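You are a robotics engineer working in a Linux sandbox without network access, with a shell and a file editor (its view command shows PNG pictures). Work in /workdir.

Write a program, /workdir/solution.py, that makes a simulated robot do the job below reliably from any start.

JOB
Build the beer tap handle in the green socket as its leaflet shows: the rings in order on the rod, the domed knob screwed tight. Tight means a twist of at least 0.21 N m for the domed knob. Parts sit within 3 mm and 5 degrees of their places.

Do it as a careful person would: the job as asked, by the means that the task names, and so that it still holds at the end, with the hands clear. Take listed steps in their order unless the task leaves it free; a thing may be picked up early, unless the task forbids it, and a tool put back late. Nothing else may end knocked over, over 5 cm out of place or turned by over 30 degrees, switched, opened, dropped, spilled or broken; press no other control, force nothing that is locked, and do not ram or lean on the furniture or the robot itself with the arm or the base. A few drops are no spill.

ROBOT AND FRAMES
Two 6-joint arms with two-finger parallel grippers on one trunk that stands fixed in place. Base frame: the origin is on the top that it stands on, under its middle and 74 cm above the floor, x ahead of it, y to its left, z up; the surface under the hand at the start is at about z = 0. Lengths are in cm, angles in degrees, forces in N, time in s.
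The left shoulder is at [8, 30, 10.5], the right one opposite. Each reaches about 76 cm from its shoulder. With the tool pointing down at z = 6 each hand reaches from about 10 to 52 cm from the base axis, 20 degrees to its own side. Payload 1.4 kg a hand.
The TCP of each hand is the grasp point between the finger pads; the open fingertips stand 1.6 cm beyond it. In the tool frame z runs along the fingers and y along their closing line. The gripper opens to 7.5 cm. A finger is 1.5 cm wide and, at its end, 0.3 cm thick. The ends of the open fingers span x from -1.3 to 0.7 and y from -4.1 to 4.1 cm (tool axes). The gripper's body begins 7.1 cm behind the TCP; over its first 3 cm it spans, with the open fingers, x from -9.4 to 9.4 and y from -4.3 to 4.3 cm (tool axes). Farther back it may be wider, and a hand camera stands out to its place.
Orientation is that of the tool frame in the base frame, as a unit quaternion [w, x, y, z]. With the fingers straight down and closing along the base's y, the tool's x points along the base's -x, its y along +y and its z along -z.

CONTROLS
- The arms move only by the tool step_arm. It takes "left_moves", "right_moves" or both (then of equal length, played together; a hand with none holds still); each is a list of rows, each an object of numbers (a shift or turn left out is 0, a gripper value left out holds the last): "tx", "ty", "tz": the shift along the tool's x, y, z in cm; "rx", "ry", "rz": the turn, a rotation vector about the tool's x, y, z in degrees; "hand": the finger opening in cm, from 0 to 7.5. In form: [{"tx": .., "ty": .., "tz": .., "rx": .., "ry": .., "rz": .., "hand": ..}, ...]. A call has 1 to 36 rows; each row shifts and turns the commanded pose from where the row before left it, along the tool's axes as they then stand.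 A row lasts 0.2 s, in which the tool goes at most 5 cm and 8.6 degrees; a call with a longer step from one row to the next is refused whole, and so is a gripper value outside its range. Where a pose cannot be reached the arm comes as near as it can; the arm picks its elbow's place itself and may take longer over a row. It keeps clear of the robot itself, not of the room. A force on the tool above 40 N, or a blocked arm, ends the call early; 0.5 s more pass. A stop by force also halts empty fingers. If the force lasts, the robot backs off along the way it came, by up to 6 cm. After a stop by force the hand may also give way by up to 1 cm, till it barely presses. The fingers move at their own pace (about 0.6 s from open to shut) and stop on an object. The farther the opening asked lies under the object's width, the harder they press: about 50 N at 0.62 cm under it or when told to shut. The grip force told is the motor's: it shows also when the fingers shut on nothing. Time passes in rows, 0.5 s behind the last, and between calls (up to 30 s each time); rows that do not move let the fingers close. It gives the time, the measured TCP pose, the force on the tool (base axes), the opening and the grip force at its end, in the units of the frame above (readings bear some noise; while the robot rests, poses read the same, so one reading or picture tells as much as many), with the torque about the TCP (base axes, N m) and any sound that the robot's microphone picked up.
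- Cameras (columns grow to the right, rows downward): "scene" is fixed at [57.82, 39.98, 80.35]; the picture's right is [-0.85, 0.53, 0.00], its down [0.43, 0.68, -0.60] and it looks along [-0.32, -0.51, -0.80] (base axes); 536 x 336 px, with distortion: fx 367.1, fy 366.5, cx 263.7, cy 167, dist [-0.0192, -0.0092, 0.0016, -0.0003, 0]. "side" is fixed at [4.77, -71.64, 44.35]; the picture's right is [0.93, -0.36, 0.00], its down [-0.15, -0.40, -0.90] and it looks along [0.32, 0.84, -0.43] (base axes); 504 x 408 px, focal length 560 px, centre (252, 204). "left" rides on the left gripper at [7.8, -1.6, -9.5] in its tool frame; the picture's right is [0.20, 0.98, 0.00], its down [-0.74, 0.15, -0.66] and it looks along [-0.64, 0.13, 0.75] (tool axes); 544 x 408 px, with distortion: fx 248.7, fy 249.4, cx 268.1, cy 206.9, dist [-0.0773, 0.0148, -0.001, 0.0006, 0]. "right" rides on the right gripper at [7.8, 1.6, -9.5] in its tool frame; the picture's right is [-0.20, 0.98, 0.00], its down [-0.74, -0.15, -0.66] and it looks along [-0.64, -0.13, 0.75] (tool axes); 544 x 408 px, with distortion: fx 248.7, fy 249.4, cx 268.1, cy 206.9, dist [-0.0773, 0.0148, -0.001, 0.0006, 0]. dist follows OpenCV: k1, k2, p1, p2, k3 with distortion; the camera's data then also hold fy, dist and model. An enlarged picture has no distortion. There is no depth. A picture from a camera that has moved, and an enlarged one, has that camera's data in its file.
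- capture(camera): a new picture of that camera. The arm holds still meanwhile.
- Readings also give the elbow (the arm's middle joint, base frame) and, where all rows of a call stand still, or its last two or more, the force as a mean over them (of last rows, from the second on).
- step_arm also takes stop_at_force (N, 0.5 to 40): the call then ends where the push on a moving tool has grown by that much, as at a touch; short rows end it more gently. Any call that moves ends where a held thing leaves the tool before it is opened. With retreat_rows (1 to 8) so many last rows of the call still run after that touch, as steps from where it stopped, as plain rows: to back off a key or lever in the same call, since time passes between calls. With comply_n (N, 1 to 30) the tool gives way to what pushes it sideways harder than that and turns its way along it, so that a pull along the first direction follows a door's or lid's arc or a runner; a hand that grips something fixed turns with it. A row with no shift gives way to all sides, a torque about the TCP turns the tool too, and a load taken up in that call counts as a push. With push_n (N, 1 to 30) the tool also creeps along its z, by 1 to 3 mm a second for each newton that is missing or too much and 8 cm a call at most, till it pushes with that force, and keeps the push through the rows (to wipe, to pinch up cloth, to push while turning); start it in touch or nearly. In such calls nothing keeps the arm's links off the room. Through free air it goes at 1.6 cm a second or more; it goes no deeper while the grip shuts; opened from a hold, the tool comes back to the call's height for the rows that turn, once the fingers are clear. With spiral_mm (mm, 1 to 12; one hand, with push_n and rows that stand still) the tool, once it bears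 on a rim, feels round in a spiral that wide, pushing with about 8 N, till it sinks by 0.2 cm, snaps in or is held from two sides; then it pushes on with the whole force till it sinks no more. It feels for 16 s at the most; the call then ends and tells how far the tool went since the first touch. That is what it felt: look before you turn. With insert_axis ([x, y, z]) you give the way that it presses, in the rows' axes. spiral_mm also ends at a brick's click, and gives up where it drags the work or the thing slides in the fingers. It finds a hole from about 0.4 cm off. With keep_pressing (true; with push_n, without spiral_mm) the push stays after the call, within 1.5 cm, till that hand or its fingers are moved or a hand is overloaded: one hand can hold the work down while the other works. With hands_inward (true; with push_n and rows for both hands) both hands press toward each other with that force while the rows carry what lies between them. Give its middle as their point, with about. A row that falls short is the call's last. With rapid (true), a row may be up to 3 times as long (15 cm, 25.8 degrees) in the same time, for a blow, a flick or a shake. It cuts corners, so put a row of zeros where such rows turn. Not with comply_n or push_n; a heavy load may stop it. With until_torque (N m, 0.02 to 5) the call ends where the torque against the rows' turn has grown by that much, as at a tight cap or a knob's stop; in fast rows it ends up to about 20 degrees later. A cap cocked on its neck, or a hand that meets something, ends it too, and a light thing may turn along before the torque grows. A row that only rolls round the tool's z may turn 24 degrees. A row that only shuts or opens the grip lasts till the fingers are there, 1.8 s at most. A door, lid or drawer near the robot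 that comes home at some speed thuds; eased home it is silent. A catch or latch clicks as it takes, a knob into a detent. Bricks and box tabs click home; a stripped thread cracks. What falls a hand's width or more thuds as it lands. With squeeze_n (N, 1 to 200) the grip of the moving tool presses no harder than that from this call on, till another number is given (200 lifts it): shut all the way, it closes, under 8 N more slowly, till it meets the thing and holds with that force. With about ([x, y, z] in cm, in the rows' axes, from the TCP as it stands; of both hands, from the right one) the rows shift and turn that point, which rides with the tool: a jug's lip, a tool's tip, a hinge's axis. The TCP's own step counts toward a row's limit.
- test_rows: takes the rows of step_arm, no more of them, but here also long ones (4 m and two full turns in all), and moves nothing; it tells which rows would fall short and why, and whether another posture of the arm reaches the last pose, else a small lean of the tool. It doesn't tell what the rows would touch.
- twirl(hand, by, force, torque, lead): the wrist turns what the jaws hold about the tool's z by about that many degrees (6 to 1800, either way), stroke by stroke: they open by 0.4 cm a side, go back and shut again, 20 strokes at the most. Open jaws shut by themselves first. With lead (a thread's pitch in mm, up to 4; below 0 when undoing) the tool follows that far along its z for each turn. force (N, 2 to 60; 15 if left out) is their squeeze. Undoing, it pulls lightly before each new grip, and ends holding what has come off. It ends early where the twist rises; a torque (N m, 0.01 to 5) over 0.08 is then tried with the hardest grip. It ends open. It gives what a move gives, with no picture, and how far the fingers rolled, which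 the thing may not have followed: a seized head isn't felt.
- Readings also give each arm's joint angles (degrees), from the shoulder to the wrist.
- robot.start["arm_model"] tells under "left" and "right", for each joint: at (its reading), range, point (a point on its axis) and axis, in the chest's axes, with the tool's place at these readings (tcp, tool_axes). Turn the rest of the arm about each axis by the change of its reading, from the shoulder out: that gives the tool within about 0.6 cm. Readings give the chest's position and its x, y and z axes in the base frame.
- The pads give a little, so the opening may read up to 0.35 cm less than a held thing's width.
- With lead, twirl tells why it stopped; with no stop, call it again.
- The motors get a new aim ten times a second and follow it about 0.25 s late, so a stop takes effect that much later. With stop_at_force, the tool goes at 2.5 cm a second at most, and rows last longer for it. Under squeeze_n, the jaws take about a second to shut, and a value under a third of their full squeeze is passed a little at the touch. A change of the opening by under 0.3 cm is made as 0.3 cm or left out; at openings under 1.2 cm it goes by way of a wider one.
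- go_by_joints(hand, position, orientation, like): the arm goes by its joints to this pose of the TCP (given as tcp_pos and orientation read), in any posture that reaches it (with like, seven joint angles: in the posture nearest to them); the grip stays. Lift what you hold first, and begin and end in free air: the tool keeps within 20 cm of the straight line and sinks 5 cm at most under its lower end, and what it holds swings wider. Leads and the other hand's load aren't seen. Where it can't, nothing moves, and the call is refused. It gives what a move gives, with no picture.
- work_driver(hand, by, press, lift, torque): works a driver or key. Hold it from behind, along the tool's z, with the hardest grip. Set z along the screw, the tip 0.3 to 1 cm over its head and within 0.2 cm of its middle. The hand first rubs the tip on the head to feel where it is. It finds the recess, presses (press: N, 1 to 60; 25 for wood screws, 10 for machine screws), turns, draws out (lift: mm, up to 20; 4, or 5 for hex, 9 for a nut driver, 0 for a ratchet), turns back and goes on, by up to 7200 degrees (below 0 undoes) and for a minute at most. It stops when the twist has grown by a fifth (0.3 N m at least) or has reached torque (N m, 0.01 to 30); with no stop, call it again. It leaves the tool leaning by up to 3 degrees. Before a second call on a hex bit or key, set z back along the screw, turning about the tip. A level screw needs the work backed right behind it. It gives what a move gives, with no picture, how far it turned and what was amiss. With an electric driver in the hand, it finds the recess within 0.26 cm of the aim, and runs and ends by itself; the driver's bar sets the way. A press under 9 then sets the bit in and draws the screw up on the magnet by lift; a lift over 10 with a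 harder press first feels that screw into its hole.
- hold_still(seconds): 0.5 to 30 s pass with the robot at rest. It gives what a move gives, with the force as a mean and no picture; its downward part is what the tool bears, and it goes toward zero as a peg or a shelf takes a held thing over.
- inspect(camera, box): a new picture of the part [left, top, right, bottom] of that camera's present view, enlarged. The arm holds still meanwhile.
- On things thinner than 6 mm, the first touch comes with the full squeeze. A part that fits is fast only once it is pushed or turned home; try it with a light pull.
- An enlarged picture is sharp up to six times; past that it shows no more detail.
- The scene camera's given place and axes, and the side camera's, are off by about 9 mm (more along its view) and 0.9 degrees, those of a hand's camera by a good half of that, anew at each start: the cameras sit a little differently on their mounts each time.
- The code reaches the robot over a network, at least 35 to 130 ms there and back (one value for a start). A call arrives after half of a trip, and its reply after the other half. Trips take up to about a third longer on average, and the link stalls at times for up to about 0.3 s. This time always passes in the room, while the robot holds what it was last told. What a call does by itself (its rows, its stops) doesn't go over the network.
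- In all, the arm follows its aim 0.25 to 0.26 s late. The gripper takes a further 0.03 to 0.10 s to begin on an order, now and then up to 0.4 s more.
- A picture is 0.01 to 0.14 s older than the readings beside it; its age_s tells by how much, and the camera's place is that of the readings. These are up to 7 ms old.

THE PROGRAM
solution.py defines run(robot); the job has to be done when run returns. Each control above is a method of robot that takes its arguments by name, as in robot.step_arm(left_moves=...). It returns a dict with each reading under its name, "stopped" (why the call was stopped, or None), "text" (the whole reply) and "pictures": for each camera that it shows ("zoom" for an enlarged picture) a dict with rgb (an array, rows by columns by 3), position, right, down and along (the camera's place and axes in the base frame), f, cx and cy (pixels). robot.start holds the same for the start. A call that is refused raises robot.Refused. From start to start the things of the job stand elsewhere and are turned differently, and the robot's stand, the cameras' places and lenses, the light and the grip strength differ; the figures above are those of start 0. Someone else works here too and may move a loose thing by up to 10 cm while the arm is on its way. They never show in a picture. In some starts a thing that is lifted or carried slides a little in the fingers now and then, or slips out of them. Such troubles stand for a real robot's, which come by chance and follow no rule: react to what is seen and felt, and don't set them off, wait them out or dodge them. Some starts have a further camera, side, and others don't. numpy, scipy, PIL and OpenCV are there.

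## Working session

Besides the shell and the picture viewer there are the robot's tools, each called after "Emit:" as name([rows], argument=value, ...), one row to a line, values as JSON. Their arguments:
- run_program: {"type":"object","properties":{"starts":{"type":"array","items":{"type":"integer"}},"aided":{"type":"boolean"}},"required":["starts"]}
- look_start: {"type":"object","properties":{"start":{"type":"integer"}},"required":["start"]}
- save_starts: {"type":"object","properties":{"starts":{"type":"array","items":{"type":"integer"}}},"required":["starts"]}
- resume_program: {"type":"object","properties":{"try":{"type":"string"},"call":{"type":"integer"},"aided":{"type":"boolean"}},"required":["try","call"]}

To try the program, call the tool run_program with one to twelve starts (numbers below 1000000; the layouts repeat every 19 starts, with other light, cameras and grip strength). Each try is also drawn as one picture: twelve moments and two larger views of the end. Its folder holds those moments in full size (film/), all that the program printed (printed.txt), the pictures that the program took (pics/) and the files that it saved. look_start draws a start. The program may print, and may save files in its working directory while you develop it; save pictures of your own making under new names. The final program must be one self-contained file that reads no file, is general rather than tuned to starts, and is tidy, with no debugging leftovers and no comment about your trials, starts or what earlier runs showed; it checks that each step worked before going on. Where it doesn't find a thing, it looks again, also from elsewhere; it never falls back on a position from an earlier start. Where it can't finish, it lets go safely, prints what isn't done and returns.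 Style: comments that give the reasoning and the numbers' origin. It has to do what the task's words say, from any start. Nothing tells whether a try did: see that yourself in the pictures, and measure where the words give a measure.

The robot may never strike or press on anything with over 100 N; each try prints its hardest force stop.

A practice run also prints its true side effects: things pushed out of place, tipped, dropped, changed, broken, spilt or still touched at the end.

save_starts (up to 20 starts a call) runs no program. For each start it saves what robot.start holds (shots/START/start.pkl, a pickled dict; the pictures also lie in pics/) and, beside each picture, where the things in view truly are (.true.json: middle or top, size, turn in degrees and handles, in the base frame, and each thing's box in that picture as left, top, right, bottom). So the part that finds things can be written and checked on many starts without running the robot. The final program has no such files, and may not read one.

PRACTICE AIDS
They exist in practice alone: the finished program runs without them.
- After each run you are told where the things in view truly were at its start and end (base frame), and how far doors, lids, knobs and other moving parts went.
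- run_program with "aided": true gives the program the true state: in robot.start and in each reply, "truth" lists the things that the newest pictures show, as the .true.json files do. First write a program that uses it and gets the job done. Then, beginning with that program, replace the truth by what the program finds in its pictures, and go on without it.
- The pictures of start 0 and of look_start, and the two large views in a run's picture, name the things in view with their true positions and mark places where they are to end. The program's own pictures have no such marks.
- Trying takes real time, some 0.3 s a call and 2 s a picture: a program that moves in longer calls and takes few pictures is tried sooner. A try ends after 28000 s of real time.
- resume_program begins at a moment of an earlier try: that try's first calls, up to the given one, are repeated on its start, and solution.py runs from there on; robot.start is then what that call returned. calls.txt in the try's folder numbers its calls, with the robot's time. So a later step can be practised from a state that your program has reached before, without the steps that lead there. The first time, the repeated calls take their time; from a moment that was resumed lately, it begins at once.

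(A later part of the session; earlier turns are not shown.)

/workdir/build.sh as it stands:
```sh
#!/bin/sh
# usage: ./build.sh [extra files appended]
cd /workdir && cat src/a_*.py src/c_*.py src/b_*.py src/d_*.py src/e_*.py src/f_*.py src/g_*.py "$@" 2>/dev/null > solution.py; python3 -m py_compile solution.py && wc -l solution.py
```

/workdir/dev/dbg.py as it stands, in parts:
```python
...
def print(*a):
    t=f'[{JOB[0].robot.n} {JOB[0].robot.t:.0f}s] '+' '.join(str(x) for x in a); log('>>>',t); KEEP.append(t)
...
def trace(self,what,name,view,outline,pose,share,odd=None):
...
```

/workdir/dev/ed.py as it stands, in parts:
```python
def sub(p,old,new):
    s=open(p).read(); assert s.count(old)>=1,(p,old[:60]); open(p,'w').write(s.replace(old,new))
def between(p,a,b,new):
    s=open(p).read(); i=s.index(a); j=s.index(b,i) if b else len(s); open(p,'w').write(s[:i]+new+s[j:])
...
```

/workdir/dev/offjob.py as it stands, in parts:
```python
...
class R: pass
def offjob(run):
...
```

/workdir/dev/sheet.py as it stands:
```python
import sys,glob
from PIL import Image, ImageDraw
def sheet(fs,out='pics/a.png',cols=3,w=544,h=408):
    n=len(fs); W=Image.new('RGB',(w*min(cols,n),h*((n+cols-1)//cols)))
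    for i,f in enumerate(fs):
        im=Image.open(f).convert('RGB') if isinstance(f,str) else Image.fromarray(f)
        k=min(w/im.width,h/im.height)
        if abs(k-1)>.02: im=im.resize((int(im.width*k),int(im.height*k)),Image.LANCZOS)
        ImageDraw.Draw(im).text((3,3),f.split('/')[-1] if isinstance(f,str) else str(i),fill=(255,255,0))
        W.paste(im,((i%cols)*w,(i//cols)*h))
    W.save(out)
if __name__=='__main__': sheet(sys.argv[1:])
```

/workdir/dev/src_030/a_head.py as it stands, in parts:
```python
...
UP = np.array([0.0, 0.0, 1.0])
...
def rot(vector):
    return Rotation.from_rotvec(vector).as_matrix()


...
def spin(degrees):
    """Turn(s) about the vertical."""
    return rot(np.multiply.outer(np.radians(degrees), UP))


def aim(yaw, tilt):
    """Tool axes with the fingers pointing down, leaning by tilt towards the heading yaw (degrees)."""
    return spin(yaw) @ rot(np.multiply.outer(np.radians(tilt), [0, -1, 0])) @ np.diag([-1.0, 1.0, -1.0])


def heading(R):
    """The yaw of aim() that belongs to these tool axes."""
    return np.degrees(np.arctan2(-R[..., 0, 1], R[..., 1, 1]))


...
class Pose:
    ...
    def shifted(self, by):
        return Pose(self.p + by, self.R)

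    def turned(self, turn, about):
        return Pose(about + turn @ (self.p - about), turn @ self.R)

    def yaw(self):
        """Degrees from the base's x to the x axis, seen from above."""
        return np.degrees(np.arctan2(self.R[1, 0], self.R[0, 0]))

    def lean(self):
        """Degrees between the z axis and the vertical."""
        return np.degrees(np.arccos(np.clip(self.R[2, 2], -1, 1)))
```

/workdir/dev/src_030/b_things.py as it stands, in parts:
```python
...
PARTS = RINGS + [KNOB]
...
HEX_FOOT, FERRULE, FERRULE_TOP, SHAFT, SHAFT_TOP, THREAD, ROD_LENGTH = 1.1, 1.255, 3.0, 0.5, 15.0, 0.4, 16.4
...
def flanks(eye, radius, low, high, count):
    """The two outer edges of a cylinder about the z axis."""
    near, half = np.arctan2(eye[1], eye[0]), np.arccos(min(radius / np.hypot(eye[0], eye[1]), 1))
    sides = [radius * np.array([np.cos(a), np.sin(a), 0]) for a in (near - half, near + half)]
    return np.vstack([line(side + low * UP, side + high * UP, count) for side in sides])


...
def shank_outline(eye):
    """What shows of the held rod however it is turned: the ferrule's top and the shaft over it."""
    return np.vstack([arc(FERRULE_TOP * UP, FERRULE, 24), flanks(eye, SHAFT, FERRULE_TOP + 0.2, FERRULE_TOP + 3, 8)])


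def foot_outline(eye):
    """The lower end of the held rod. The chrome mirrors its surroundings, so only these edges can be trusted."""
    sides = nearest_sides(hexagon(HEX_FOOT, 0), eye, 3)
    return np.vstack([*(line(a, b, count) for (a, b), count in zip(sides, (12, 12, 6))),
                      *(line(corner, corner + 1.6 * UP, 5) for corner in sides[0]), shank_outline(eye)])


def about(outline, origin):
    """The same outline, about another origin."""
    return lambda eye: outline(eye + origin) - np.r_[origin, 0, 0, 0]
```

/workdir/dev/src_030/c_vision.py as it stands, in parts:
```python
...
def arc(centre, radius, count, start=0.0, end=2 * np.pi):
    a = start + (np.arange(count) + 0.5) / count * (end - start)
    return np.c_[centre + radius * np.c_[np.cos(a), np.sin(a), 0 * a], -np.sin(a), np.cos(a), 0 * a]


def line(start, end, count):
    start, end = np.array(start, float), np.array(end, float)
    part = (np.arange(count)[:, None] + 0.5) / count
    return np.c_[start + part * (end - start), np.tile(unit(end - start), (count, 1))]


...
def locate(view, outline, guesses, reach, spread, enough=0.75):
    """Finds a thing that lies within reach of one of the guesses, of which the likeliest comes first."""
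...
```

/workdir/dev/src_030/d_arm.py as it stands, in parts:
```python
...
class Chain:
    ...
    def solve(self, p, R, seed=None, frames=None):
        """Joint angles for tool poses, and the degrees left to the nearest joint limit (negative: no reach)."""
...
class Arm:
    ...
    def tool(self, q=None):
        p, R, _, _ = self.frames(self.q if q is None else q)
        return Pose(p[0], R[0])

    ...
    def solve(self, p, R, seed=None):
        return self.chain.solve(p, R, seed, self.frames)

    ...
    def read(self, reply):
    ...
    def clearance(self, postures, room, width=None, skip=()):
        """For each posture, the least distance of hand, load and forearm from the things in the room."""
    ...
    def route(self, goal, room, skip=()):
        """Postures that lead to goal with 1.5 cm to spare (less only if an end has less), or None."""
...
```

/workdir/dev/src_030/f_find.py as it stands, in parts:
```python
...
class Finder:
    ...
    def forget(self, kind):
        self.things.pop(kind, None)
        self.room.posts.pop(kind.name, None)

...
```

```bash
cd /workdir && sed -n 1,290p src/g_job.py
```

```text
# ---------------------------------------------------------------- the job

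# The wrist reaches the top of the rod only with the fingers leaning outward, so all is gripped at this tilt.
TILT = 25
GRASP_HEIGHT = 1.9       # of the TCP over a part's foot: the fingertips, 1.6 cm beyond, stay just above that
ROD_GRASP = 10.6         # over the rod's foot: as low as it can be with the rod's tip clear of the palm
HOVER = 4.0              # lifts fingertips and load over the tallest part
PITCH, KNOB_START = 0.125, 17.0          # the rod's M8 thread, and the height of the knob's foot where it begins
TIGHT, TORQUE_AIM = 0.21, 0.34           # N m; the aim leaves room for the reading's error, about 0.08


def hold(axis_point, yaw, tilt=TILT, behind=None):
    """The tool's pose for holding an upright thing. The pads' middle lies 1 cm beyond the TCP."""
    behind = np.sin(np.radians(tilt)) if behind is None else behind
    return Pose(axis_point - behind * spin(yaw)[:, 0], aim(yaw, tilt))


def opening(kind):
    return 2 * kind.radius + 1.6


class Job(Finder):
    def __init__(self, robot):
        super().__init__(robot)
        self.undone = [ROD, *PARTS]
        self.stack_top = ROD_SEAT + FERRULE_TOP
        self.rod = None                  # its pose while it stands in its holder
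        self.held = None                 # (arm, kind, its pose in the tool's axes) while something is carried
        self.threaded = None             # the part that was last felt to go onto the rod
        self.hanging = None              # the height of a part that is on the rod but not home
        self.idle_torques = []           # readings while the knob turns freely: the joints' friction
        self.twist = 0.0                 # the most that the knob has been tightened with

    def build(self):
        self.prepare()
        self.persist(ROD, self.set_rod, self.rod_stands)
        for ring in RINGS:
            self.persist(ring, self.thread, self.sits)
        self.persist(KNOB, self.screw_on, self.sits)

    def persist(self, kind, step, worked, tries=6):
        """Does a step till the pictures show that it has worked."""
        for _ in range(tries):
            try:
                step(kind)
            except Trouble as trouble:
                print(f"Trouble with the {kind.name}: {trouble}.")
                self.recover()
            try:
                if not self.held and worked(kind):
                    return self.undone.remove(kind)
            except Trouble as trouble:
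                print(f"Trouble in looking at the {kind.name}: {trouble}.")
        raise Trouble(f"the {kind.name} did not get to its place in {tries} tries")

    def prepare(self):
        """Finds everything, and learns the arms' errors while the socket is still bare."""
        for arm in self.arms:            # a hand may start astride the rod, so it goes straight up
            arm.glide(Pose(arm.tool().p + 8.8 * UP, aim(0, 22)))
        self.find_socket()
        self.calibrate(self.right, (21.5, 23), 5)
        self.calibrate(self.left, (21.5, 23), 5)
        if not self.right.ready():
            raise Trouble("the right hand's camera could not be calibrated")
        self.chart()
        self.rod = self.find_rod()
        self.room.least_height = 2.4     # with the 1.5 cm that every way keeps, this clears any part
        self.search(lambda: len(self.things) == len(PARTS), self.socket.p, 25)
        self.chart()
        self.calibrate(self.right, (6, 14), 5)

    # -- moves that all steps use

    def best_heading(self, arm, poses, width, skip, headings=None):
        """The heading at which the tool takes all of poses(heading) most freely, and its merit (negative: none does)."""
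        bearing = arm.bearing(poses(0)[0].p)
        headings = bearing + np.arange(-100, 101, 5) if headings is None else np.array(headings)
        tried = [pose for h in headings for pose in poses(h)]
        q, slack = arm.solve(np.array([t.p for t in tried]), np.array([t.R for t in tried]))
        slack = slack.reshape(len(headings), -1).min(1)
        room = arm.clearance(q, self.room, width, skip).reshape(len(headings), -1).min(1)
        merit = np.minimum(room, 2.5) + np.minimum(slack, 20) / 20 + 1 - np.abs(wrap(headings - bearing, 360)) / 180
        merit[(room < 0.3) | (slack < 3)] = -1
        return headings[merit.argmax()], merit.max()

    def sink(self, arm, top, start, depth, step, give=0.5):
        """Lowers the tool under the pose top, from start to depth, till it lags by give. Returns how far it is down.

        The arm yields about 5 N/cm, so the lag tells of a touch long before the force reading does.
        """
        for asked in np.linspace(start, depth, int((depth - start) / step) + 2)[1:]:
            arm.glide(top.shifted(-asked * UP), 0.6, free=False)
            sunk = top.p[2] - arm.tool().p[2]
            if asked - sunk > give:
                break
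        return sunk

    def work_in(self, arm, top, depth, step):
        """Sinks a part into its fit, with a tremor wherever it catches. Returns how far it is down."""
        sunk = 0.0
        for _ in range(5):
            sunk = self.sink(arm, top, min(sunk, depth), depth, step)
            if sunk > depth - 0.2:
                break
            caught = sunk
            arm.shake()
            sunk = top.p[2] - arm.tool().p[2]
            if sunk < caught + 0.25:
                break
        return sunk

    def let_go(self, arm, width):
        """Opens where the hand stands, and leaves: level if the rod may be between the fingers, else upward."""
        now = arm.tool()
        arm.glide(now, free=False)
        arm.grip(width)
        arm.load = arm.load[:0]
        if self.held and self.held[0] is arm:
            self.held = None
        if arm.clearance([arm.q], self.room, 0, [name for name in self.room.posts if name != "rod"] + ["table"]) < 1:
            arm.glide(now.shifted(0.7 * UP - 5.5 * spin(heading(now.R))[:, 0]))
        elif now.p[2] < GRASP_HEIGHT + HOVER:
            arm.glide(now.shifted((GRASP_HEIGHT + HOVER - now.p[2]) * UP))

    def recover(self, for_good=False):
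        """After trouble: what is still in the fingers is set down, and the hand gets clear.

        The rod would not stand on the table, so it stays in the hand for the next try, or goes back into its holder.
        """
        for arm in self.arms:
            try:
                if self.held and self.held[0] is arm:
                    _, kind, grip = self.held
                    arm.call([{}, {}])
                    foot = (arm.tool() @ grip).p
                    threaded = kind is not ROD and np.hypot(*(foot - self.socket.p)[:2]) < 1 and foot[2] < TIP_HEIGHT - 0.2
                    if arm.width < kind.radius:
                        self.last_seen[kind] = foot * [1, 1, 0]
                    elif not threaded:
                        arm.glide(arm.tool().shifted(max(HOVER - foot[2], 0.5) * UP), 0.7)
                        if kind is not ROD:
                            self.put_down(arm, kind, grip)
                        elif for_good:
                            self.insert_rod(self.holder, HOLDER_TOP, HOLDER_FLOOR)
                        else:
                            continue
                self.let_go(arm, 6.5)
            except Trouble as trouble:
                print(f"While getting clear: {trouble}.")

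    # -- the rod

    def sight_rod(self, rod):
        """The pose of the standing rod from close by, and the share of its outline that fits."""
        view = self.right.look(rod(np.vstack([rectangle(2, 2), rectangle(1, ROD_LENGTH)])))
        poses = [Pose(rod.p, rot(np.radians(lean)) @ rod.R) for lean in grid(*[[0, -1.2, 1.2]] * 2, [0])]
        pose, share = locate(view, rod_outline, poses, 0.7, [0.2, 0.2, 0.2, 0.02, 0.02, 0.001])
        self.trace("rod near", "", view, rod_outline, pose, share)
        return pose, share

    def take_rod(self):
        """Grips the rod along its lean, sets it upright and lifts it out."""
        arm, rod = self.right, self.rod or self.find_rod()
        self.rod, upright = None, Pose(self.holder.p + HOLDER_FLOOR * UP, EYE)

        def poses(yaw):
            grasp = hold(ROD_GRASP * UP, yaw)
            return [rod @ hold(ROD_GRASP * UP, yaw, behind=6), rod @ grasp, upright @ grasp, (upright @ grasp).shifted(6 * UP)]

        yaw, merit = self.best_heading(arm, poses, 5, ["rod"])
        if merit < 0:
            raise Trouble("no free grasp on the rod")
        self.use(arm)
        arm.grip(6.5)
        self.go(arm, poses(yaw)[0])
        rod, share = self.sight_rod(rod)
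        if share < 0.45:
            raise Trouble("the rod is not where it was")
        _, grasp, raised, _ = poses(yaw)
        arm.glide(grasp, 1.0)
        arm.settle(grasp, 0.08, 4)
        grip = arm.tool().inverse() @ rod
        arm.grip(0)
        if not 0.5 < arm.width < 1.4:
            raise Trouble("the rod is not in the fingers")
        self.held = arm, ROD, grip
        arm.glide(raised, 0.5, free=False)

    def held_rod(self, margin):
        """Measures the pose of the held rod, which may have slid or swung, from the part of it round its foot."""
        (arm, _, grip), pivot = self.held, ROD_GRASP * UP
        tool = arm.tool()
        expected = tool @ grip @ Pose(pivot, EYE)
        view = arm.look((tool @ grip)(grid([-margin, margin], [-margin, margin], [2 - margin, 5])))
        view.hidden[:] = 0
        guesses = [expected.shifted(-slide * UP).turned(rot(np.radians(swing) * tool.R[:, 1]), tool.p)
                   for swing, slide in grid([0, -6, 6, -12, 12], [*np.arange(0, 6, 0.7), -0.7, -1.4])]
        shank, _ = locate(view, about(shank_outline, pivot), guesses, 1.0, [0.2, 0.15, 0.4, 0.08, 0.05, 0.001], 0.8)
        guesses = [base @ Pose(np.zeros(3), spin(turn)) for base in (expected, shank) for turn in range(-30, 30, 10)]
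        pose, share = locate(view, about(foot_outline, pivot), guesses, 1.0, [0.1, 0.1, 0.15, 0.03, 0.03, 0.15], 1)
        self.trace("foot", "", view, about(foot_outline, pivot), pose, share)
        if share < 0.5 or arm.width < 0.5:
            raise Trouble("the rod's foot is not seen under the hand")
        rod = pose @ Pose(-pivot, EYE)
        self.held = arm, ROD, arm.tool().inverse() @ rod
        arm.load = self.held[2](rectangle(FERRULE, 0))
        return rod

    def raise_rod(self):
        """Goes straight up till the foot is seen to be well clear of holder and socket."""
        arm, clear = self.right, SOCKET_TOP + 3
        for _ in range(4):
            arm.glide(arm.tool().shifted(max(clear + 1 - (arm.tool() @ self.held[2]).p[2], 0) * UP), 0.7)
            if self.held_rod(3.5).p[2] > clear:
                return
        raise Trouble("the rod keeps sliding down in the fingers")

    def over_hole(self, hole, rim, floor):
        """Brings the rod's foot 1.2 cm over the hole, whose dark shows it well, turned so that the hexagons agree."""
        arm, skip = self.right, ["rod", "table", "plate", "boss", "holder", *(kind.name for kind in PARTS)]

        def poses(yaw):                  # at this heading of the tool
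            return [Pose(hole.p + z * UP, spin(yaw - offset)) @ grip.inverse() for z in (rim + gap, floor)]

        for gap in (4.0, 1.2, 1.2, 1.2):
            grip = self.held[2]
            offset = heading(grip.inverse().R)
            yaw, merit = self.best_heading(arm, poses, 5, skip, hole.yaw() + offset + np.arange(-180, 180, 60))
            if merit < 0:
                raise Trouble("no free way to hold the rod over the hole")
            self.go(arm, poses(yaw)[0], skip if gap < 2 else ["rod"])
            arm.settle(poses(yaw)[0], 0.1, 3)
            rod = self.held_rod(2 if gap < 2 else 3.5)
            if np.linalg.norm(rod.p - hole.p - (rim + 1.2) * UP) < 0.6 and abs(wrap(rod.yaw() - hole.yaw(), 60)) < 10:
                return rod
        raise Trouble("the rod does not stay put in the fingers")

    def insert_rod(self, hole, rim, floor):
        arm, depth = self.right, rim + 0.3 - floor
        for attempt in range(5):
            self.raise_rod()
            yaw = self.over_hole(hole, rim, floor).yaw()
            off = self.random.normal(0, min(attempt, 2) / 2, 3)        # in case the picture misleads alike each time
            yaw += 3 * off[2] - wrap(yaw - hole.yaw(), 60)
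            top = Pose(hole.p + [0.07 * off[0], 0.07 * off[1], rim + 0.3], spin(yaw)) @ self.held[2].inverse()
            arm.glide(top, 0.6)
            arm.settle(top)
            if self.work_in(arm, top, depth + 0.6, 0.3) > depth - 0.4:
                self.room.posts["rod"] = (*hole.p[:2], 0.6, TIP_HEIGHT)
                return self.let_go(arm, 6.5)
        raise Trouble("the rod's foot does not enter the hole")

    def set_rod(self, _):
        if not self.held:
            self.take_rod()
        self.insert_rod(self.socket, SOCKET_TOP, ROD_SEAT)

    def glances(self, points):
        """Stops wherever the hand camera has the points in sight: where it is, if it does, then at two other places."""
        arm = self.right
        arm.lens.pose = arm.camera()
        if arm.lens.shows(arm.lens.pixels(points.mean(0, keepdims=True)), 30).all():
            yield
        yield from self.tour(arm, points, (points[:, 2].max() - 4, 23), 2, [arm.q])

    def rod_stands(self, _):
        seat = Pose(self.socket.p + ROD_SEAT * UP, EYE)
        for _ in self.glances(seat(np.vstack([rectangle(1, 2), rectangle(0.5, ROD_LENGTH)]))):
            pose, share = self.sight_rod(seat)
            if share > 0.5 and abs(pose.p[2] - ROD_SEAT) < 0.5 and pose.lean() < 4:
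                self.room.posts["rod"] = (*self.socket.p[:2], 0.6, TIP_HEIGHT)
                return True
        return False

    # -- picking up and setting down

    def grasp_plan(self, arm, kind, foot, tilt):
        def poses(yaw):
            return [hold(foot + (GRASP_HEIGHT + rise) * UP, yaw, tilt) for rise in (0, HOVER)]
        return self.best_heading(arm, poses, opening(kind), [kind.name, "table"])

    def grasp_plans(self, kind, foot):
        """Arms, headings and tilts to take the part with, best first. The right arm at the working tilt is preferred."""
        yaw, merit = self.grasp_plan(self.right, kind, foot, TILT)
        if merit > 2.6:
            yield self.right, yaw, TILT
        plans = []
        for arm, tilt in itertools.product(filter(Arm.ready, self.arms), (-28, -20, -10, 0, 10, TILT, 35, 42)):
```

```bash
cd /workdir && sed -n 290,560p src/g_job.py; cat dev/t44.py; cat dev/dbg.py dev/res.py dev/ed.py
```

```text
        for arm, tilt in itertools.product(filter(Arm.ready, self.arms), (-28, -20, -10, 0, 10, TILT, 35, 42)):
            yaw, merit = self.grasp_plan(arm, kind, foot, tilt)
            if merit > 0:
                plans.append((merit + 0.7 * (arm is self.right and tilt == TILT) - abs(tilt - 15) / 100, arm, yaw, tilt))
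        for plan in sorted(plans, key=lambda plan: -plan[0]):
            yield plan[1:]

    def fetch(self, kind):
        """Gets the part into the right hand at the working tilt, by way of a better spot if need be."""
        for _ in range(5):
            foot = self.place_of(kind).p
            arm, yaw, tilt = self.approach(kind, foot)
            view = arm.look(foot + kind.box(2.0))          # it may have been moved since it was last seen
            pose, score = self.recognise(view, kind, foot + kind.height / 2 * UP, 1.5)
            self.forget(kind)
            if score > 0.5:
                self.note(kind, pose)
                if np.linalg.norm((pose.p - foot)[:2]) < 1.0:
                    grip = self.pick(arm, kind, yaw, tilt)
                    if arm is self.right and tilt == TILT:
                        return grip
                    self.put_down(arm, kind, grip)
        raise Trouble(f"the {kind.name} keeps changing its place")

    def approach(self, kind, foot):
        """Hovers over the part by the best plan that has a free way, and gives that plan."""
        for arm, yaw, tilt in self.grasp_plans(kind, foot):
            hover, grasp = (hold(foot + (GRASP_HEIGHT + rise) * UP, yaw, tilt) for rise in (HOVER, 0))
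            self.use(arm)
            arm.grip(opening(kind))
            if arm.may_pass([hover, grasp]) and self.reach(arm, hover):
                return arm, yaw, tilt
        self.forget(kind)
        raise Trouble(f"no free grasp on the {kind.name}")

    def pick(self, arm, kind, yaw, tilt):
        """Takes the part off the table and gives its pose in the tool's axes."""
        # A ring that narrows upward is only safe by its lowest rim. So the fingertips press on the table, their
        # lowest corners square to the ring's middle, and squeeze no harder than it takes to drag them shut.
        tapers = kind.bore and kind.wall[-1][0] < kind.wall[0][0]
        corner = aim(0, tilt) @ [np.interp(tilt, [-20, 20], [-0.75, 0.5]), 0, 1.6]
        foot = self.things[kind].p
        above = hold(foot + (GRASP_HEIGHT + 0.5) * UP, yaw, tilt, corner[0] if tapers else None)
        arm.glide(above, 1.0)
        arm.settle(above, 0.07, 4)
        sunk = self.sink(arm, above, 0.5, 1.8 if tapers else 0.5, 0.3, 0.45)
        for lag in (0.7, 0.85, 1.0, 1.15) if tapers else ():
            if arm.force[2] < 10.5:
                arm.glide(above.shifted(-(sunk + lag) * UP), free=False)
        grip = arm.tool().inverse() @ Pose(foot, spin(yaw))
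        self.forget(kind)
        for squeeze in (12, 17, 24) if tapers else (40,):
            if arm.width > 2 * kind.radius + 0.05:
                arm.grip(0, squeeze)
        self.held, self.threaded = (arm, kind, grip), None
        arm.glide(above.shifted((HOVER - 0.3) * UP), 1.0)
        return self.in_hand(arm, kind, grip, arm.look((arm.tool() @ grip)(kind.box(0.8))))

    def in_hand(self, arm, kind, grip, view):
        """The held part's pose in the tool's axes, which was last known to be grip. It may have swung or tipped."""
        view.hidden[:] = 0
        expected = arm.tool() @ grip
        guesses = [expected.turned(rot(arm.tool().R[:, 1] * swing) @ rot(expected.R[:, 0] * tip), expected(0.8 * UP))
                   for tip, swing in np.radians(grid([0, -9, 9], [0, -7, 7, -14, 14, -21, 21]))]
        pose, share = locate(view, kind.outline, guesses, 1.0, [0.2, 0.1, 0.15, 0.03, 0.08, 0.001])
        self.trace("in hand", kind.name, view, kind.outline, pose, share)
        if share < 0.55 or arm.width < 1.4 * kind.radius:
            raise Trouble(f"the {kind.name} is not seen in the fingers")
        grip = arm.tool().inverse() @ pose
        arm.load, self.held = grip(kind.corners(8)), (arm, kind, grip)
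        return grip

    def put_down(self, arm, kind, grip):
        """Sets the held part on a free spot where the right hand can take it easily."""
        spots = CELLS[np.linalg.norm(CELLS - self.right.chain.points[0], axis=1) > 23]     # nearer, the arm is in its own way
        free = np.minimum(self.room.distance(spots, ["table"]), 8) - 0.08 * np.linalg.norm(spots - arm.tool().p, axis=1)
        for spot in spots[np.argsort(-free - self.random.uniform(0, 0.5, len(free)))[:150]] * [1, 1, 0]:
            def poses(yaw):
                return [Pose(spot + z * UP, spin(yaw)) @ grip.inverse() for z in (HOVER, 0.6)]
            if self.grasp_plan(self.right, kind, spot, TILT)[1] > 3.8:
                yaw, merit = self.best_heading(arm, poses, opening(kind), ["table"])
                hover, low = poses(yaw)
                if merit > 3 and self.reach(arm, hover):
                    self.examine(arm, spot + UP)           # someone may have put a part there
                    if self.room.distance(spot[None] + UP, ["table"])[0] > kind.radius + 1:
                        break
        else:
            raise Trouble(f"no free spot for the {kind.name}")
        arm.glide(low, 1.0)
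        self.sink(arm, low, 0.3, 1.8, 0.3, 0.45)
        self.note(kind, Pose(spot, EYE))
        self.let_go(arm, opening(kind))

    # -- the rings

    def over_tip(self, kind, grip, yaw):
        """Brings the held part 4 mm over the rod's tip, both measured in one picture. Gives the tool's pose there."""
        arm, tip = self.right, Pose(self.socket.p + TIP_HEIGHT * UP, spin(yaw))
        self.go(arm, tip.shifted(2.2 * UP) @ grip.inverse())       # from 2 cm up, the part does not hide the tip
        view = arm.look(np.vstack([(arm.tool() @ grip)(kind.box(0.4)), tip(rectangle(1, -3))]))
        grip = self.in_hand(arm, kind, grip, view)
        outline = functools.partial(tip_outline, bare=min(4.0, TIP_HEIGHT - self.stack_top - 0.3))
        seen, share = locate(view, outline, [tip], 0.5, [0.1, 0.15, 0.03, 0.005, 0.005, 0.001])
        self.trace("tip", kind.name, view, outline, seen, share)
        return Pose((seen if share > 0.5 else tip).p + 0.4 * UP, tip.R) @ grip.inverse()

    def put_on(self, kind, yaw, depth, enough):
        """Lowers the held part over the rod's tip by depth, or at least by enough. Gives the pose it began from."""
        arm = self.right
        for attempt in range(5):
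            top = self.over_tip(kind, self.held[2], yaw)
            top = top.shifted(self.random.normal(0, 0.04 * min(attempt, 2), 3) * [1, 1, 0])
            arm.glide(top, 0.6)
            arm.settle(top)
            if self.work_in(arm, top, depth, 0.35) > enough:
                self.threaded = kind
                return top
            arm.glide(top.shifted(1.8 * UP), 0.6)
        raise Trouble(f"the {kind.name} does not go onto the rod")

    def on_rod(self, grip, heights, swings=(0,)):
        """The best heading for holding a part on the rod at these heights, and its merit."""
        def poses(yaw):
            return [Pose(self.socket.p + z * UP, spin(yaw + s)) @ grip.inverse() for z in heights for s in swings]
        return self.best_heading(self.right, poses, 5.8, ["rod", "stack"])

    def grip_on_rod(self, kind, yaw, squeeze):
        """Takes hold of the part that hangs on the rod, coming in level. Gives its pose in the tool's axes."""
        arm, part = self.right, Pose(self.socket.p + self.hanging * UP, spin(yaw))
        grasp = part @ hold(GRASP_HEIGHT * UP, 0)
        arm.grip(opening(kind))
        self.go(arm, part @ hold(GRASP_HEIGHT * UP, 0, behind=6))
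        arm.glide(grasp, 1.0)
        arm.settle(grasp, 0.08, 3)
        self.held, self.hanging = (arm, kind, arm.tool().inverse() @ part), None
        arm.grip(0, squeeze)
        return self.held[2]

    def thread(self, kind):
        arm, loose = self.right, self.hanging is None
        lowest = max(self.stack_top, TIP_HEIGHT - 8.8)             # its seat, or where the rod's tip nears the palm
        height = TIP_HEIGHT + 0.4 if loose else self.hanging
        grip = self.fetch(kind) if loose else hold(GRASP_HEIGHT * UP, 0).inverse()
        yaw, merit = self.on_rod(grip, (height + 1.8, lowest))
        if merit < 0:
            raise Trouble(f"the {kind.name} cannot be held over the rod")
        depth = min(2.6, max(height - lowest, 0.5))                # past the shoulder under the thread, where it may catch
        if loose:
            top = self.put_on(kind, yaw, depth, 1.0)               # 6 mm of rod in its bore hold it captive
        else:
            self.grip_on_rod(kind, yaw, 12)
            top = arm.tool()
            arm.shake()
            self.work_in(arm, top, depth, 0.35)
        if top.p[2] - arm.tool().p[2] > depth - 0.3:
            self.sink(arm, top, depth, max(height - lowest, depth), 1.2, 0.8)
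        self.let_go(arm, opening(kind))                            # it slides the rest of the way

    def sits(self, kind):
        """Whether the part shows on top of the stack, which it then counts to. Notes if it hangs higher on the rod."""
        self.hanging = None
        if kind in self.things:
            return False
        seats = [Pose(self.socket.p + z * UP, EYE) for z in np.arange(self.stack_top, TIP_HEIGHT, 0.7)]
        for glance, _ in enumerate(self.glances(np.vstack([seats[0](kind.box(0)), seats[-1](kind.box(0))]))):
            tried, fits = seats if glance else seats[:1], []
            view = self.right.look(np.vstack([seat(kind.box(1.0)) for seat in tried]))
            for seat in tried:
                pose, _ = locate(view, kind.outline, [seat], 0.4, [0.1, 0.1, 0.3, 0.01, 0.01, 0.001])
                points, tangents = placed(kind.outline, view, pose)
                upper = points[:, 2] > pose.p[2] + kind.height / 5          # the stack alone would show the lower rim
                fits.append((on_edge(view, pose, *view.edges(*view.normals(points[upper], tangents[upper]), 3)).mean(), pose))
            share, pose = max(fits, key=lambda entry: entry[0])
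            self.trace("sits", kind.name, view, kind.outline, pose, share)
            if share > (0.46 if kind is self.threaded else 0.62):       # the leaflet behind has outlines of its own
                self.hanging = pose.p[2]
                if pose.p[2] < self.stack_top + 0.35:
                    break
        else:
            return False
        if kind is KNOB and self.twist < TORQUE_AIM:
            return False
        self.stack_top, self.hanging = self.stack_top + kind.height, None
        self.room.posts["stack"] = (*self.socket.p[:2], 2.1, self.stack_top)
        self.loose.remove(kind)
        return True

    # -- the knob

    def screw_on(self, kind):
        """Turns the knob stroke by stroke. The hand leans, so a stroke swings all of it round the rod."""
        arm, loose = self.right, self.hanging is None
        grip = self.fetch(kind) if loose else hold(GRASP_HEIGHT * UP, 0).inverse()
        for swing in (55, 45, 35, 25):
            middle, merit = self.on_rod(grip, (KNOB_START + 0.5, self.stack_top), (-swing, 0, swing))
            if merit > 2.5:
                break
        if loose:
            height, top = KNOB_START, self.put_on(kind, middle, 1.5, TIP_HEIGHT + 0.4 - KNOB_START - 0.2)
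            grip = self.held[2]
        else:
            height, grip, top = self.hanging, self.grip_on_rod(kind, middle, 15), arm.tool()
        axis, turned_from, self.twist = (top @ grip).p * [1, 1, 0], middle, 0.0

        def turn(start, end, z, free):
            poses = [Pose(axis + z * UP, spin(yaw)) @ grip.inverse() for yaw in np.linspace(start, end, int(abs(end - start) / 6) + 2)[1:]]
            postures, slack = arm.solve(np.array([pose.p for pose in poses]), np.array([pose.R for pose in poses]), arm.q)
            if slack.min() < 0:
                raise Trouble("the wrist cannot make the stroke")
            arm.follow(postures, free)
            return poses[-1]

        for _ in range(int(11 * 180 / swing)):             # it takes about six turns
            if height > self.stack_top + PITCH / 2:        # running down, in a light grip that slips at the seat
                turn(turned_from, middle - swing, height - 0.35, False)
                self.idle_torques.append(arm.torque[2])
                height -= PITCH * (turned_from - middle + swing) / 360
                self.trace_knob(height, arm.torque[2])
            else:
                height = self.stack_top
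                for yaw in np.arange(turned_from, middle - swing + 1, -5):
                    turn(yaw, yaw - 5, height - 0.2, False)
                    self.twist = arm.torque[2] - np.median(self.idle_torques[:12] or 0.1)
                    self.trace_knob(height, self.twist)
                    if self.twist > TORQUE_AIM:
                        print(f"The knob is tight: {self.twist:.2f} N m, where {TIGHT} are asked.")
                        return self.let_go(arm, opening(kind))
            arm.glide(arm.tool(), free=False)
            arm.grip(opening(kind))
            self.held, turned_from = None, middle + swing
            arm.settle(turn(middle - swing, turned_from, height, True), 0.08, 2)
            arm.grip(0, 15 if height > self.stack_top + PITCH / 2 else 45)
            if arm.width < 1.4 * kind.radius:
                raise Trouble("the knob is no longer on the rod")
        raise Trouble("the knob does not get tight")

    def trace_knob(self, *args):
        pass


def run(robot):
    job = Job(robot)
    try:
        job.build()
        print("The tap handle is built.")
    except Trouble as trouble:
        print(f"Giving up: {trouble}. Not done: {', '.join(kind.name for kind in job.undone)}.")
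        job.recover(for_good=True)
    for arm in job.arms:
        try:
            job.park(arm)
        except Trouble as trouble:
            print(f"While parking: {trouble}.")
exec(open('/workdir/dev/load.py').read())
L=pickle.load(open('/workdir/dev/set_fo.pkl','rb'))
piv=ROD_GRASP*UP
def shank2(n):
    return lambda eye: np.vstack([arc(FERRULE_TOP * UP, FERRULE, 32), flanks(eye, SHAFT, FERRULE_TOP + 0.2, FERRULE_TOP + n, 14)])
for variant in (0,1,2):
  R=[]; rng=np.random.default_rng(0); print('variant',variant)
  for n,o in enumerate(L):
    bad=o['run'].endswith('79')
    if o['run']=='028_start79' and n%6: continue
    v=mkview(o['e']); v.hidden[:]=0; tool=Pose(*o['e']['tool']); old=Pose(*o['pose'])
    exp=old if bad else old.shifted(rng.uniform(0,3.2)*UP*(n%2)+rng.normal(0,.1,3)).turned(rot(rng.normal(0,.05 if n%2 else .01)*tool.R[:,1]),tool.p)
    t=time.time()
    sq=exp@Pose(np.zeros(3),spin(heading(tool.R)-exp.yaw())) if variant else exp
    G=[sq.shifted(-s*UP).turned(rot(np.radians(a)*tool.R[:,1]),tool.p) for a in (0,-6,6,-12,12) for s in np.arange(0,4.5,.7)]
    out=about(shank2(5) if variant else shank_outline,piv)
    p1,s1=locate(v,out,G,1.0,[.2,.15,.4,.08,.05,.001] if variant==0 else [.6,.1,.4,.05,.12,.001],.8)
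    if variant==2:
        f=p1((FERRULE_TOP-ROD_GRASP)*UP)
        p1,s1=locate(v,out,[p1.turned(rot(np.radians(a)*tool.R[:,1]),f) for a in (0,-4,4,-8,8)],.1,[.6,.1,.4,.05,.12,.001],1)
    p1=p1@Pose(np.zeros(3),spin(exp.yaw()-p1.yaw()))
    p2,s2=locate(v,about(foot_outline,piv),[b@Pose(np.zeros(3),spin(a)) for b in(exp,p1) for a in range(-30,30,10)],1.0,[.1,.1,.15,.03,.03,.15],1)
    t=time.time()-t
    S=Pose(*o['S']); err=lambda p:p((8.2-ROD_GRASP)*UP)-o['centre']; ye=lambda p:wrap(p.yaw()-S.yaw()-o['yaw']-90,60)
    row=(s1,s2,o['share'],*err(p2),ye(p2),p2.lean(),p1.lean(),o['tilt'],abs(p2.lean()-o['tilt']))
    if not bad: R.append(row)
    if bad and n%2==0 or s2<.62 or abs(ye(p2))>3: print(o['run'],o['e']['i'],np.array(row))
  print(np.percentile(np.abs(R),[0,50,90,100],axis=0),t)

# ======================= development only
import pickle, time, traceback
np.set_printoptions(precision=2,suppress=True,linewidth=170)
LOG=[]; TRUTH={}; NOTE=['']; JOB=[]; LINES=[]; KEEP=[]
_print=print
def log(*a): LINES.append(' '.join(str(x) for x in a))
def print(*a):
    t=f'[{JOB[0].robot.n} {JOB[0].robot.t:.0f}s] '+' '.join(str(x) for x in a); log('>>>',t); KEEP.append(t)
def _truth(r):
    for t in r.get('truth') or []:
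        if t['name'] not in('leaflet','pale slat'): TRUTH[t['name']]=t
class Spy:
    def __init__(s,robot): s._r=robot; s.start=robot.start; s.Refused=robot.Refused; s.n=0; s.t=0; _truth(robot.start); s.rod0=TRUTH.get('core rod')
    def __getattr__(s,name):
        f=getattr(s._r,name)
        def g(**k):
            r=f(**k); s.n+=1; _truth(r); s.t=r.get('time',s.t)
            for key in r:
                if 'sound' in key and r[key]: log('SOUND',s.n,r[key])
            for l in r['text'].split('\n'):
                if 'sound' in l.lower() or 'thud' in l or 'crack' in l: log('SOUND',s.n,l[:150])
            if r.get('stopped'): log('STOP',s.n,r['stopped'])
            return r
        return g
_look=Arm.look
def look(self,points=None):
    v=_look(self,points)
    LOG.append(dict(kind='view',n=self.robot.n,arm=self.name,wide=points is None,q=v.q,pose=(v.pose.p,v.pose.R),tool=(self.tool().p,self.tool().R),f=v.f,c=v.centre,dist=v.dist,rgb=v.rgb,hidden=np.packbits(v.hidden),width=self.width,truth=dict(TRUTH),note=NOTE[0]))
    v.entry=LOG[-1]; v.entry['i']=len(LOG)-1
    return v
Arm.look=look
def dump(job):
    S=None if job.socket is None else (job.socket.p,job.socket.R)
    pickle.dump(dict(log=LOG,socket=S,posts=job.room.posts,map=None if job.room.map is None else np.float16(job.room.map),start={k:v for k,v in job.robot.start.items()},arms={a.name:dict(errors=a.errors,tcp=a.tcp_in_camera,sightings=[(q,p.p,p.R,m) for q,p,m in a.sightings]) for a in job.arms}),open('log.pkl','wb'))
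    open('trace.txt','w').write('\n'.join(LINES)+'\n')
def W(job):
    S0=(np.round((np.array(job.robot.rod0['centre'])-[3,3,0])/5)*5+[3-5.5,3+12,0])*[1,1,0]
    return job.socket@Pose(-S0,EYE)
def trace(self,what,name,view,outline,pose,share,odd=None):
    if odd is not None and share-.04*odd<.45 and len(self.loose)>1 and sys._getframe(2).f_code.co_name!='fetch': return
    view.entry.setdefault('fits',[]).append((what,name,placed(outline,view,pose)[0],(pose.p,pose.R),share)); view.entry['note']=what+' '+name
    txt=f'[{self.robot.n} v{view.entry["i"]} {view.entry["arm"][0]}] {what} {name[:5]} {share:.2f} lean {pose.lean():.1f} yaw {pose.yaw():.0f}'+('' if odd is None else f' odd {odd:.1f}')
    if self.socket is not None: txt+=' at %s'%(pose.p-self.socket.p)
    if TRUTH and self.socket is not None:
        if name in TRUTH and what!='tip':
            t=TRUTH[name]; txt+=' err %s t%d'%(pose(UP*t['size'][2]/2)-W(self)(t['centre']),t['tilt'])
        elif what[:3] in('rod','foo'):
            t=TRUTH['core rod']; mid={'rod':7.4,'foot':8.2-ROD_GRASP}.get(what,8.2); txt+=' err %s t%d yawerr %.1f'%(pose(mid*UP)-W(self)(t['centre']),t['tilt'],wrap(pose.yaw()-self.socket.yaw()-t['yaw']-90,60))
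    log(txt)
import sys
Finder.trace=trace
def trace_knob(self,h,t): log(f'[{self.robot.n}] knob h {h:.2f} T {t:.2f} F {self.right.force} w {self.right.width}')
Job.trace_knob=trace_knob
_sink=Job.sink
def sink(self,arm,top,start,depth,step,give=.5):
    r=_sink(self,arm,top,start,depth,step,give); log(f'   sink {r:.2f} of {start:.2f}..{depth:.2f} F{arm.force}'); return r
Job.sink=sink
_init=Job.__init__
def init(self,robot): _init(self,robot); JOB.append(self)
Job.__init__=init
def _wrap(name):
    f=getattr(Job,name)
    def g(self,*a,**k):
        log(f'[{self.robot.n} {self.robot.t:.0f}s] -- {name}',*[getattr(x,'name',None) or (round(float(x)) if np.isscalar(x) else '') for x in a]); return f(self,*a,**k)
    setattr(Job,name,g)
for _n in ('calibrate','search','find_rod','take_rod','raise_rod','pick','put_down','recover','chart'): _wrap(_n)
_run=run
def run(robot):
    try: _run(Spy(robot))
    except Exception: KEEP.append(traceback.format_exc()[-700:]); log(traceback.format_exc())
    finally:
        dump(JOB[0]); _print('\n'.join(KEEP),'cpu %.0f'%time.process_time())

def resumed(robot,run):
    D=pickle.load(open(f'/workdir/runs/{run}/log.pkl','rb')); now=robot.start
    class P:
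        Refused=robot.Refused; start=D['start']
        def __getattr__(s,n): return getattr(robot,n)
    j=Job(Spy(P())); _truth(now); j.socket=Pose(*D['socket']); j.room.map=np.float32(D['map']); j.room.least_height=2.4
    for a in j.arms:
        d=D['arms'][a.name]; a.errors=d['errors']; a.tcp_in_camera=d['tcp']; a.sightings=[(q,Pose(p,R),m) for q,p,R,m in d['sightings']]
        a.read(now); a.command=a.q.copy()
    j.room.posts.update({k:v for k,v in D['posts'].items() if k in('plate','boss','holder','rod','stack')})
    return j,D
def tp(j,name): return W(j)(TRUTH[name]['centre'])
def sub(p,old,new):
    s=open(p).read(); assert s.count(old)>=1,(p,old[:60]); open(p,'w').write(s.replace(old,new))
def between(p,a,b,new):
    s=open(p).read(); i=s.index(a); j=s.index(b,i) if b else len(s); open(p,'w').write(s[:i]+new+s[j:])
A,B,C,D,E,F,G=['/workdir/src/'+n+'.py' for n in('a_head','b_things','c_vision','d_arm','e_room','f_find','g_job')]
```

```bash
cd /workdir && cat > /tmp/e1.py <<'EOF'
exec(open('/workdir/dev/ed.py').read())
sub(B,"return np.vstack([arc(FERRULE_TOP * UP, FERRULE, 24), flanks(eye, SHAFT, FERRULE_TOP + 0.2, FERRULE_TOP + 3, 8)])",
      "return np.vstack([arc(FERRULE_TOP * UP, FERRULE, 32), flanks(eye, SHAFT, FERRULE_TOP + 0.2, FERRULE_TOP + 5, 14)])")
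sub(B,'''    return np.vstack([*(line(a, b, count) for (a, b), count in zip(sides, (12, 12, 6))),
                      *(line(corner, corner + 1.6 * UP, 5) for corner in sides[0]), shank_outline(eye)])''',
'''    return np.vstack([*(line(a, b, count) for (a, b), count in zip(sides, (12, 12, 6))),
                      *(line(corner, corner + 1.6 * UP, 5) for corner in sides[0]),
                      arc(FERRULE_TOP * UP, FERRULE, 24), flanks(eye, SHAFT, FERRULE_TOP + 0.2, FERRULE_TOP + 3, 8)])''')
between(G,"        guesses = [expected.shifted(-slide * UP)","        self.trace(\"foot\"",'''        shank, swings = about(shank_outline, pivot), [rot(np.radians(a) * tool.R[:, 1]) for a in (0, -4, 4, -8, 8, -12, 12)]
        # Between the pads it can slide and swing, but hardly shift sideways; so the spreads are in the hand's heading.
        pose, spread = expected.spun(heading(tool.R)), [0.6, 0.1, 0.4, 0.05, 0.12, 0.001]
        guesses = [pose.shifted(-slide * UP).turned(swing, tool.p)
                   for swing in swings for slide in (*np.arange(0, 6, 0.7), -0.7, -1.4)]
        pose, _ = locate(view, shank, guesses, 1.0, spread, 0.8)
        pose, _ = locate(view, shank, [pose.turned(swing, pose(FERRULE_TOP * UP - pivot)) for swing in swings[:5]], 0.1, spread, 1)
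        guesses = [base.spun(expected.yaw() + turn) for base in (expected, pose) for turn in range(-30, 30, 10)]
        pose, share = locate(view, about(foot_outline, pivot), guesses, 1.0, [0.1, 0.1, 0.15, 0.03, 0.03, 0.15], 1)
''')
sub(A,'''    def lean(self):''','''    def spun(self, yaw):
        """Turned about its own z axis to this yaw."""
        return Pose(self.p, self.R @ spin(yaw - self.yaw()))

    def lean(self):''')
sub(G,"corner[0] if tapers else None)","corner[0] - 0.14 if tapers else None)")
EOF
python3 /tmp/e1.py && ./build.sh dev/dbg.py && grep -n "trace\|parking" runs/030_start91/trace.txt | tail -3; tail -30 runs/030_start91/trace.txt; cat dev/offjob.py dev/load.py
```

```text
1722 solution.py
225:>>> [611 787s] While parking: the right arm finds no free way.
[577] knob h 16.30 T 0.02 F [-3.2 -2.1 -0.1] w 3.06
[578] knob h 16.30 T 0.02 F [-2.5 -2.4  0.1] w 3.06
[579] knob h 16.30 T 0.01 F [-5.  -3.3 -0.2] w 3.06
[580] knob h 16.30 T 0.02 F [-3.3 -1.7 -0.1] w 3.06
[586] knob h 16.30 T 0.01 F [ 1.5 -0.7  0.7] w 3.1
[587] knob h 16.30 T 0.04 F [ 6.  -0.3  4.5] w 3.1
[588] knob h 16.30 T -0.03 F [ 5.8 -0.6  3.5] w 3.1
[589] knob h 16.30 T 0.02 F [ 0.9 -0.8  0.7] w 3.1
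[590] knob h 16.30 T 0.02 F [-0.3 -0.5  0.4] w 3.1
[591] knob h 16.30 T 0.01 F [ 3.7 -0.9  2.9] w 3.1
[592] knob h 16.30 T 0.06 F [ 1.9 -1.   2.1] w 3.1
[593] knob h 16.30 T 0.06 F [ 2.2 -1.2  3.2] w 3.1
[594] knob h 16.30 T 0.09 F [ 3.3 -0.6  3.9] w 3.1
[595] knob h 16.30 T 0.15 F [ 2.  -0.7  4.6] w 3.1
[596] knob h 16.30 T 0.14 F [-0.4 -1.8  2.9] w 3.1
[597] knob h 16.30 T 0.24 F [ 0.7 -0.4  4.2] w 3.1
[598] knob h 16.30 T 0.31 F [ 0.8 -1.3  3.6] w 3.1
[599] knob h 16.30 T 0.26 F [-0.6 -1.4  0.7] w 3.11
[600] knob h 16.30 T 0.24 F [-2.  -2.3  0.4] w 3.1
[601] knob h 16.30 T 0.25 F [-4.2 -2.  -0.3] w 3.08
[602] knob h 16.30 T 0.13 F [-2.8 -2.5 -0.4] w 3.06
[603] knob h 16.30 T 0.12 F [-2.  -1.3 -0.1] w 3.06
[604] knob h 16.30 T 0.17 F [-3.1 -2.2  0.6] w 3.06
[605] knob h 16.30 T 0.19 F [-2.5 -2.4 -0.3] w 3.06
[606] knob h 16.30 T 0.27 F [-2.1 -2.9 -0.2] w 3.06
[607] knob h 16.30 T 0.35 F [-1.6 -2.4 -0.1] w 3.06
>>> [607 783s] The knob is tight: 0.35 N m, where 0.21 are asked.
[611 v92 r] sits domed 0.81 lean 0.3 yaw 0 at [-0.02  0.08 16.22] err [-0.02  0.09 -0.08] t0
>>> [611 787s] The tap handle is built.
>>> [611 787s] While parking: the right arm finds no free way.
exec(open('/workdir/dev/load.py').read())
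class R: pass
def offjob(run):
    D=load(run); r=R(); r.start=D['start']; j=Job(r); j.socket=D['S']; j.room.map=np.float32(D['map']); j.room.least_height=2.4
    for a in j.arms:
        a.errors=D['arms'][a.name]['errors']; a.tcp_in_camera=D['arms'][a.name]['tcp']; a.sightings=[0]*5
    W=world(D); T={t['name']:t for t in D['start']['truth']}
    j.room.posts.update({k:v for k,v in D['posts'].items() if k in('plate','boss','holder','rod','stack')})
    for k in PARTS:
        if k.name in T: j.note(k,Pose(W(T[k.name]['centre'])*[1,1,0],EYE))
    return j,D
import glob,pickle,sys,time
sys.path.insert(0,'/workdir/dev')
from sheet import sheet
for f in sorted(glob.glob('/workdir/src/[ac]_*.py'))+sorted(glob.glob('/workdir/src/[bdefg]_*.py')): exec(compile(open(f).read(),f,'exec'))
np.set_printoptions(precision=2,suppress=True,linewidth=170)
def mkview(e):
    v=View(dict(rgb=e['rgb'],position=e['pose'][0],right=e['pose'][1][:,0],down=e['pose'][1][:,1],along=e['pose'][1][:,2],f=e['f'][0],fy=e['f'][1],cx=e['c'][0]+.5,cy=e['c'][1]+.5,dist=e['dist']))
    v.hidden=np.unpackbits(e['hidden'])[:v.hidden.size].reshape(v.hidden.shape); v.q=e['q']; v.e=e; return v
def load(run):
    D=pickle.load(open(glob.glob(f'/workdir/runs/{run}/log.pkl')[0],'rb'))
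    D['views']=[mkview(e) for e in D['log'] if e['kind']=='view']; D['S']=Pose(*D['socket']) if D['socket'] else None
    return D
def draw(v,P,im=None,col=(0,255,255)):
    im=v.rgb.copy() if im is None else im
    for u in v.pixels(P):
        if 0<=u[0]<im.shape[1]-1 and 0<=u[1]<im.shape[0]-1: im[int(round(u[1])),int(round(u[0]))]=col
    return im
def pfit(curves,x0,sig,spans=(10,8,6,4,3,2,2)):
    x=np.array(x0,float); xp=x.copy(); sig=np.array(sig,float)
    pix=lambda x:np.vstack([v.pixels(r[:,:3]) for v,r in curves(x)])
    for span in spans:
        N=[];G=[];W=[]
        for v,r in curves(x):
            uv,n=v.normals(r[:,:3],r[:,3:]); g,w=v.edges(uv,n,span); N.append(n);G.append(g);W.append(w)
        N=np.vstack(N);G=np.concatenate(G);W=np.concatenate(W); u0=pix(x)
        J=np.array([((pix(x+np.eye(len(x))[i]*1e-5)-u0)*N).sum(1)/1e-5 for i in range(len(x))]).T; d=np.zeros(len(x))
        for it in range(8):
            w=W/(1+((J@d-G)/max(.5,span/4))**2)**2; H=J.T@(J*w[:,None])+np.diag(1/sig**2); d=np.linalg.solve(H,J.T@(w*G)-(x-xp)/sig**2)
        x=x+d
    return x,np.mean((np.abs(J@d-G)<1)&(W>.2)),np.sqrt(np.diag(np.linalg.inv(H)))
def world(D):
    rod=[t for t in D['start']['truth'] if t['name']=='core rod'][0]
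    S0=(np.round((np.array(rod['centre'])-[3,3,0])/5)*5+[3-5.5,3+12,0])*[1,1,0]
    return D['S']@Pose(-S0,EYE)
```

```bash
cd /workdir && cat > dev/t45.py <<'EOF'
exec(open('/workdir/dev/offjob.py').read())
j,D=offjob('030_start91'); a=j.right
for k in PARTS: j.forget(k)
v=D['views'][-1]; a.q=v.q; a.width=v.e['width']
print(j.room.posts, j.socket.p, a.tool().p, heading(a.tool().R), np.degrees(a.q))
rest = Pose(a.chain.points[0] * [1, 1, 0] + [19, 7 * a.side, 22], aim(15 * a.side, 25))
q,s=a.solve(rest.p,rest.R); print(s,np.degrees(q),a.clearance([a.q,q[0]],j.room))
for sk in ['rod','stack','table','right base']: print(sk,a.clearance(np.linspace(a.q,q[0],15),j.room,skip=[sk]))
print(a.route(q[0],j.room))
EOF
python3 dev/t45.py
```

```text
{'right base': (np.float64(6.02), np.float64(-30.01), 6, 14), 'left base': (np.float64(6.02), np.float64(29.99), 6, 14), 'column': (np.float64(0.019999999999999574), np.float64(-0.010000000000001563), 6, 60), 'plate': (np.float64(37.6263249168966), np.float64(-19.564727861525554), 5.4, 1.1), 'boss': (np.float64(37.6263249168966), np.float64(-19.564727861525554), 2.0, 2.36), 'holder': (np.float64(43.465407282276686), np.float64(-31.334750906656943), 3.2, 1.97), 'rod': (np.float64(37.6263249168966), np.float64(-19.564727861525554), 0.6, 17.4), 'stack': (np.float64(37.6263249168966), np.float64(-19.564727861525554), 2.1, 19.5)} [ 37.63 -19.56  -0.  ] [ 33.48 -15.22  18.72] -48.78800401612225 [ 31.85   8.22  80.96  87.19 113.94  79.57]
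[8.19] [[-18.37 -22.35 100.88  79.81  90.79  -3.69]] [2.63 6.81]
rod [ 2.63  0.96  0.13 -0.07  1.04  2.56  4.19  5.83  7.47  9.07  9.45  8.43  7.63  7.08  6.81]
stack [ 4.47  2.94  1.94  2.    3.06  4.53  6.1   7.71  9.35 10.62  9.45  8.43  7.63  7.08  6.81]
table [ 2.63  0.96  0.13 -0.07  1.04  2.56  4.19  5.83  7.47  9.07  9.45  8.43  7.63  7.08  6.81]
right base [ 2.63  0.96  0.13 -0.07  1.04  2.56  4.19  5.83  7.47  9.07  9.45  8.43  7.63  7.08  6.81]
None
```

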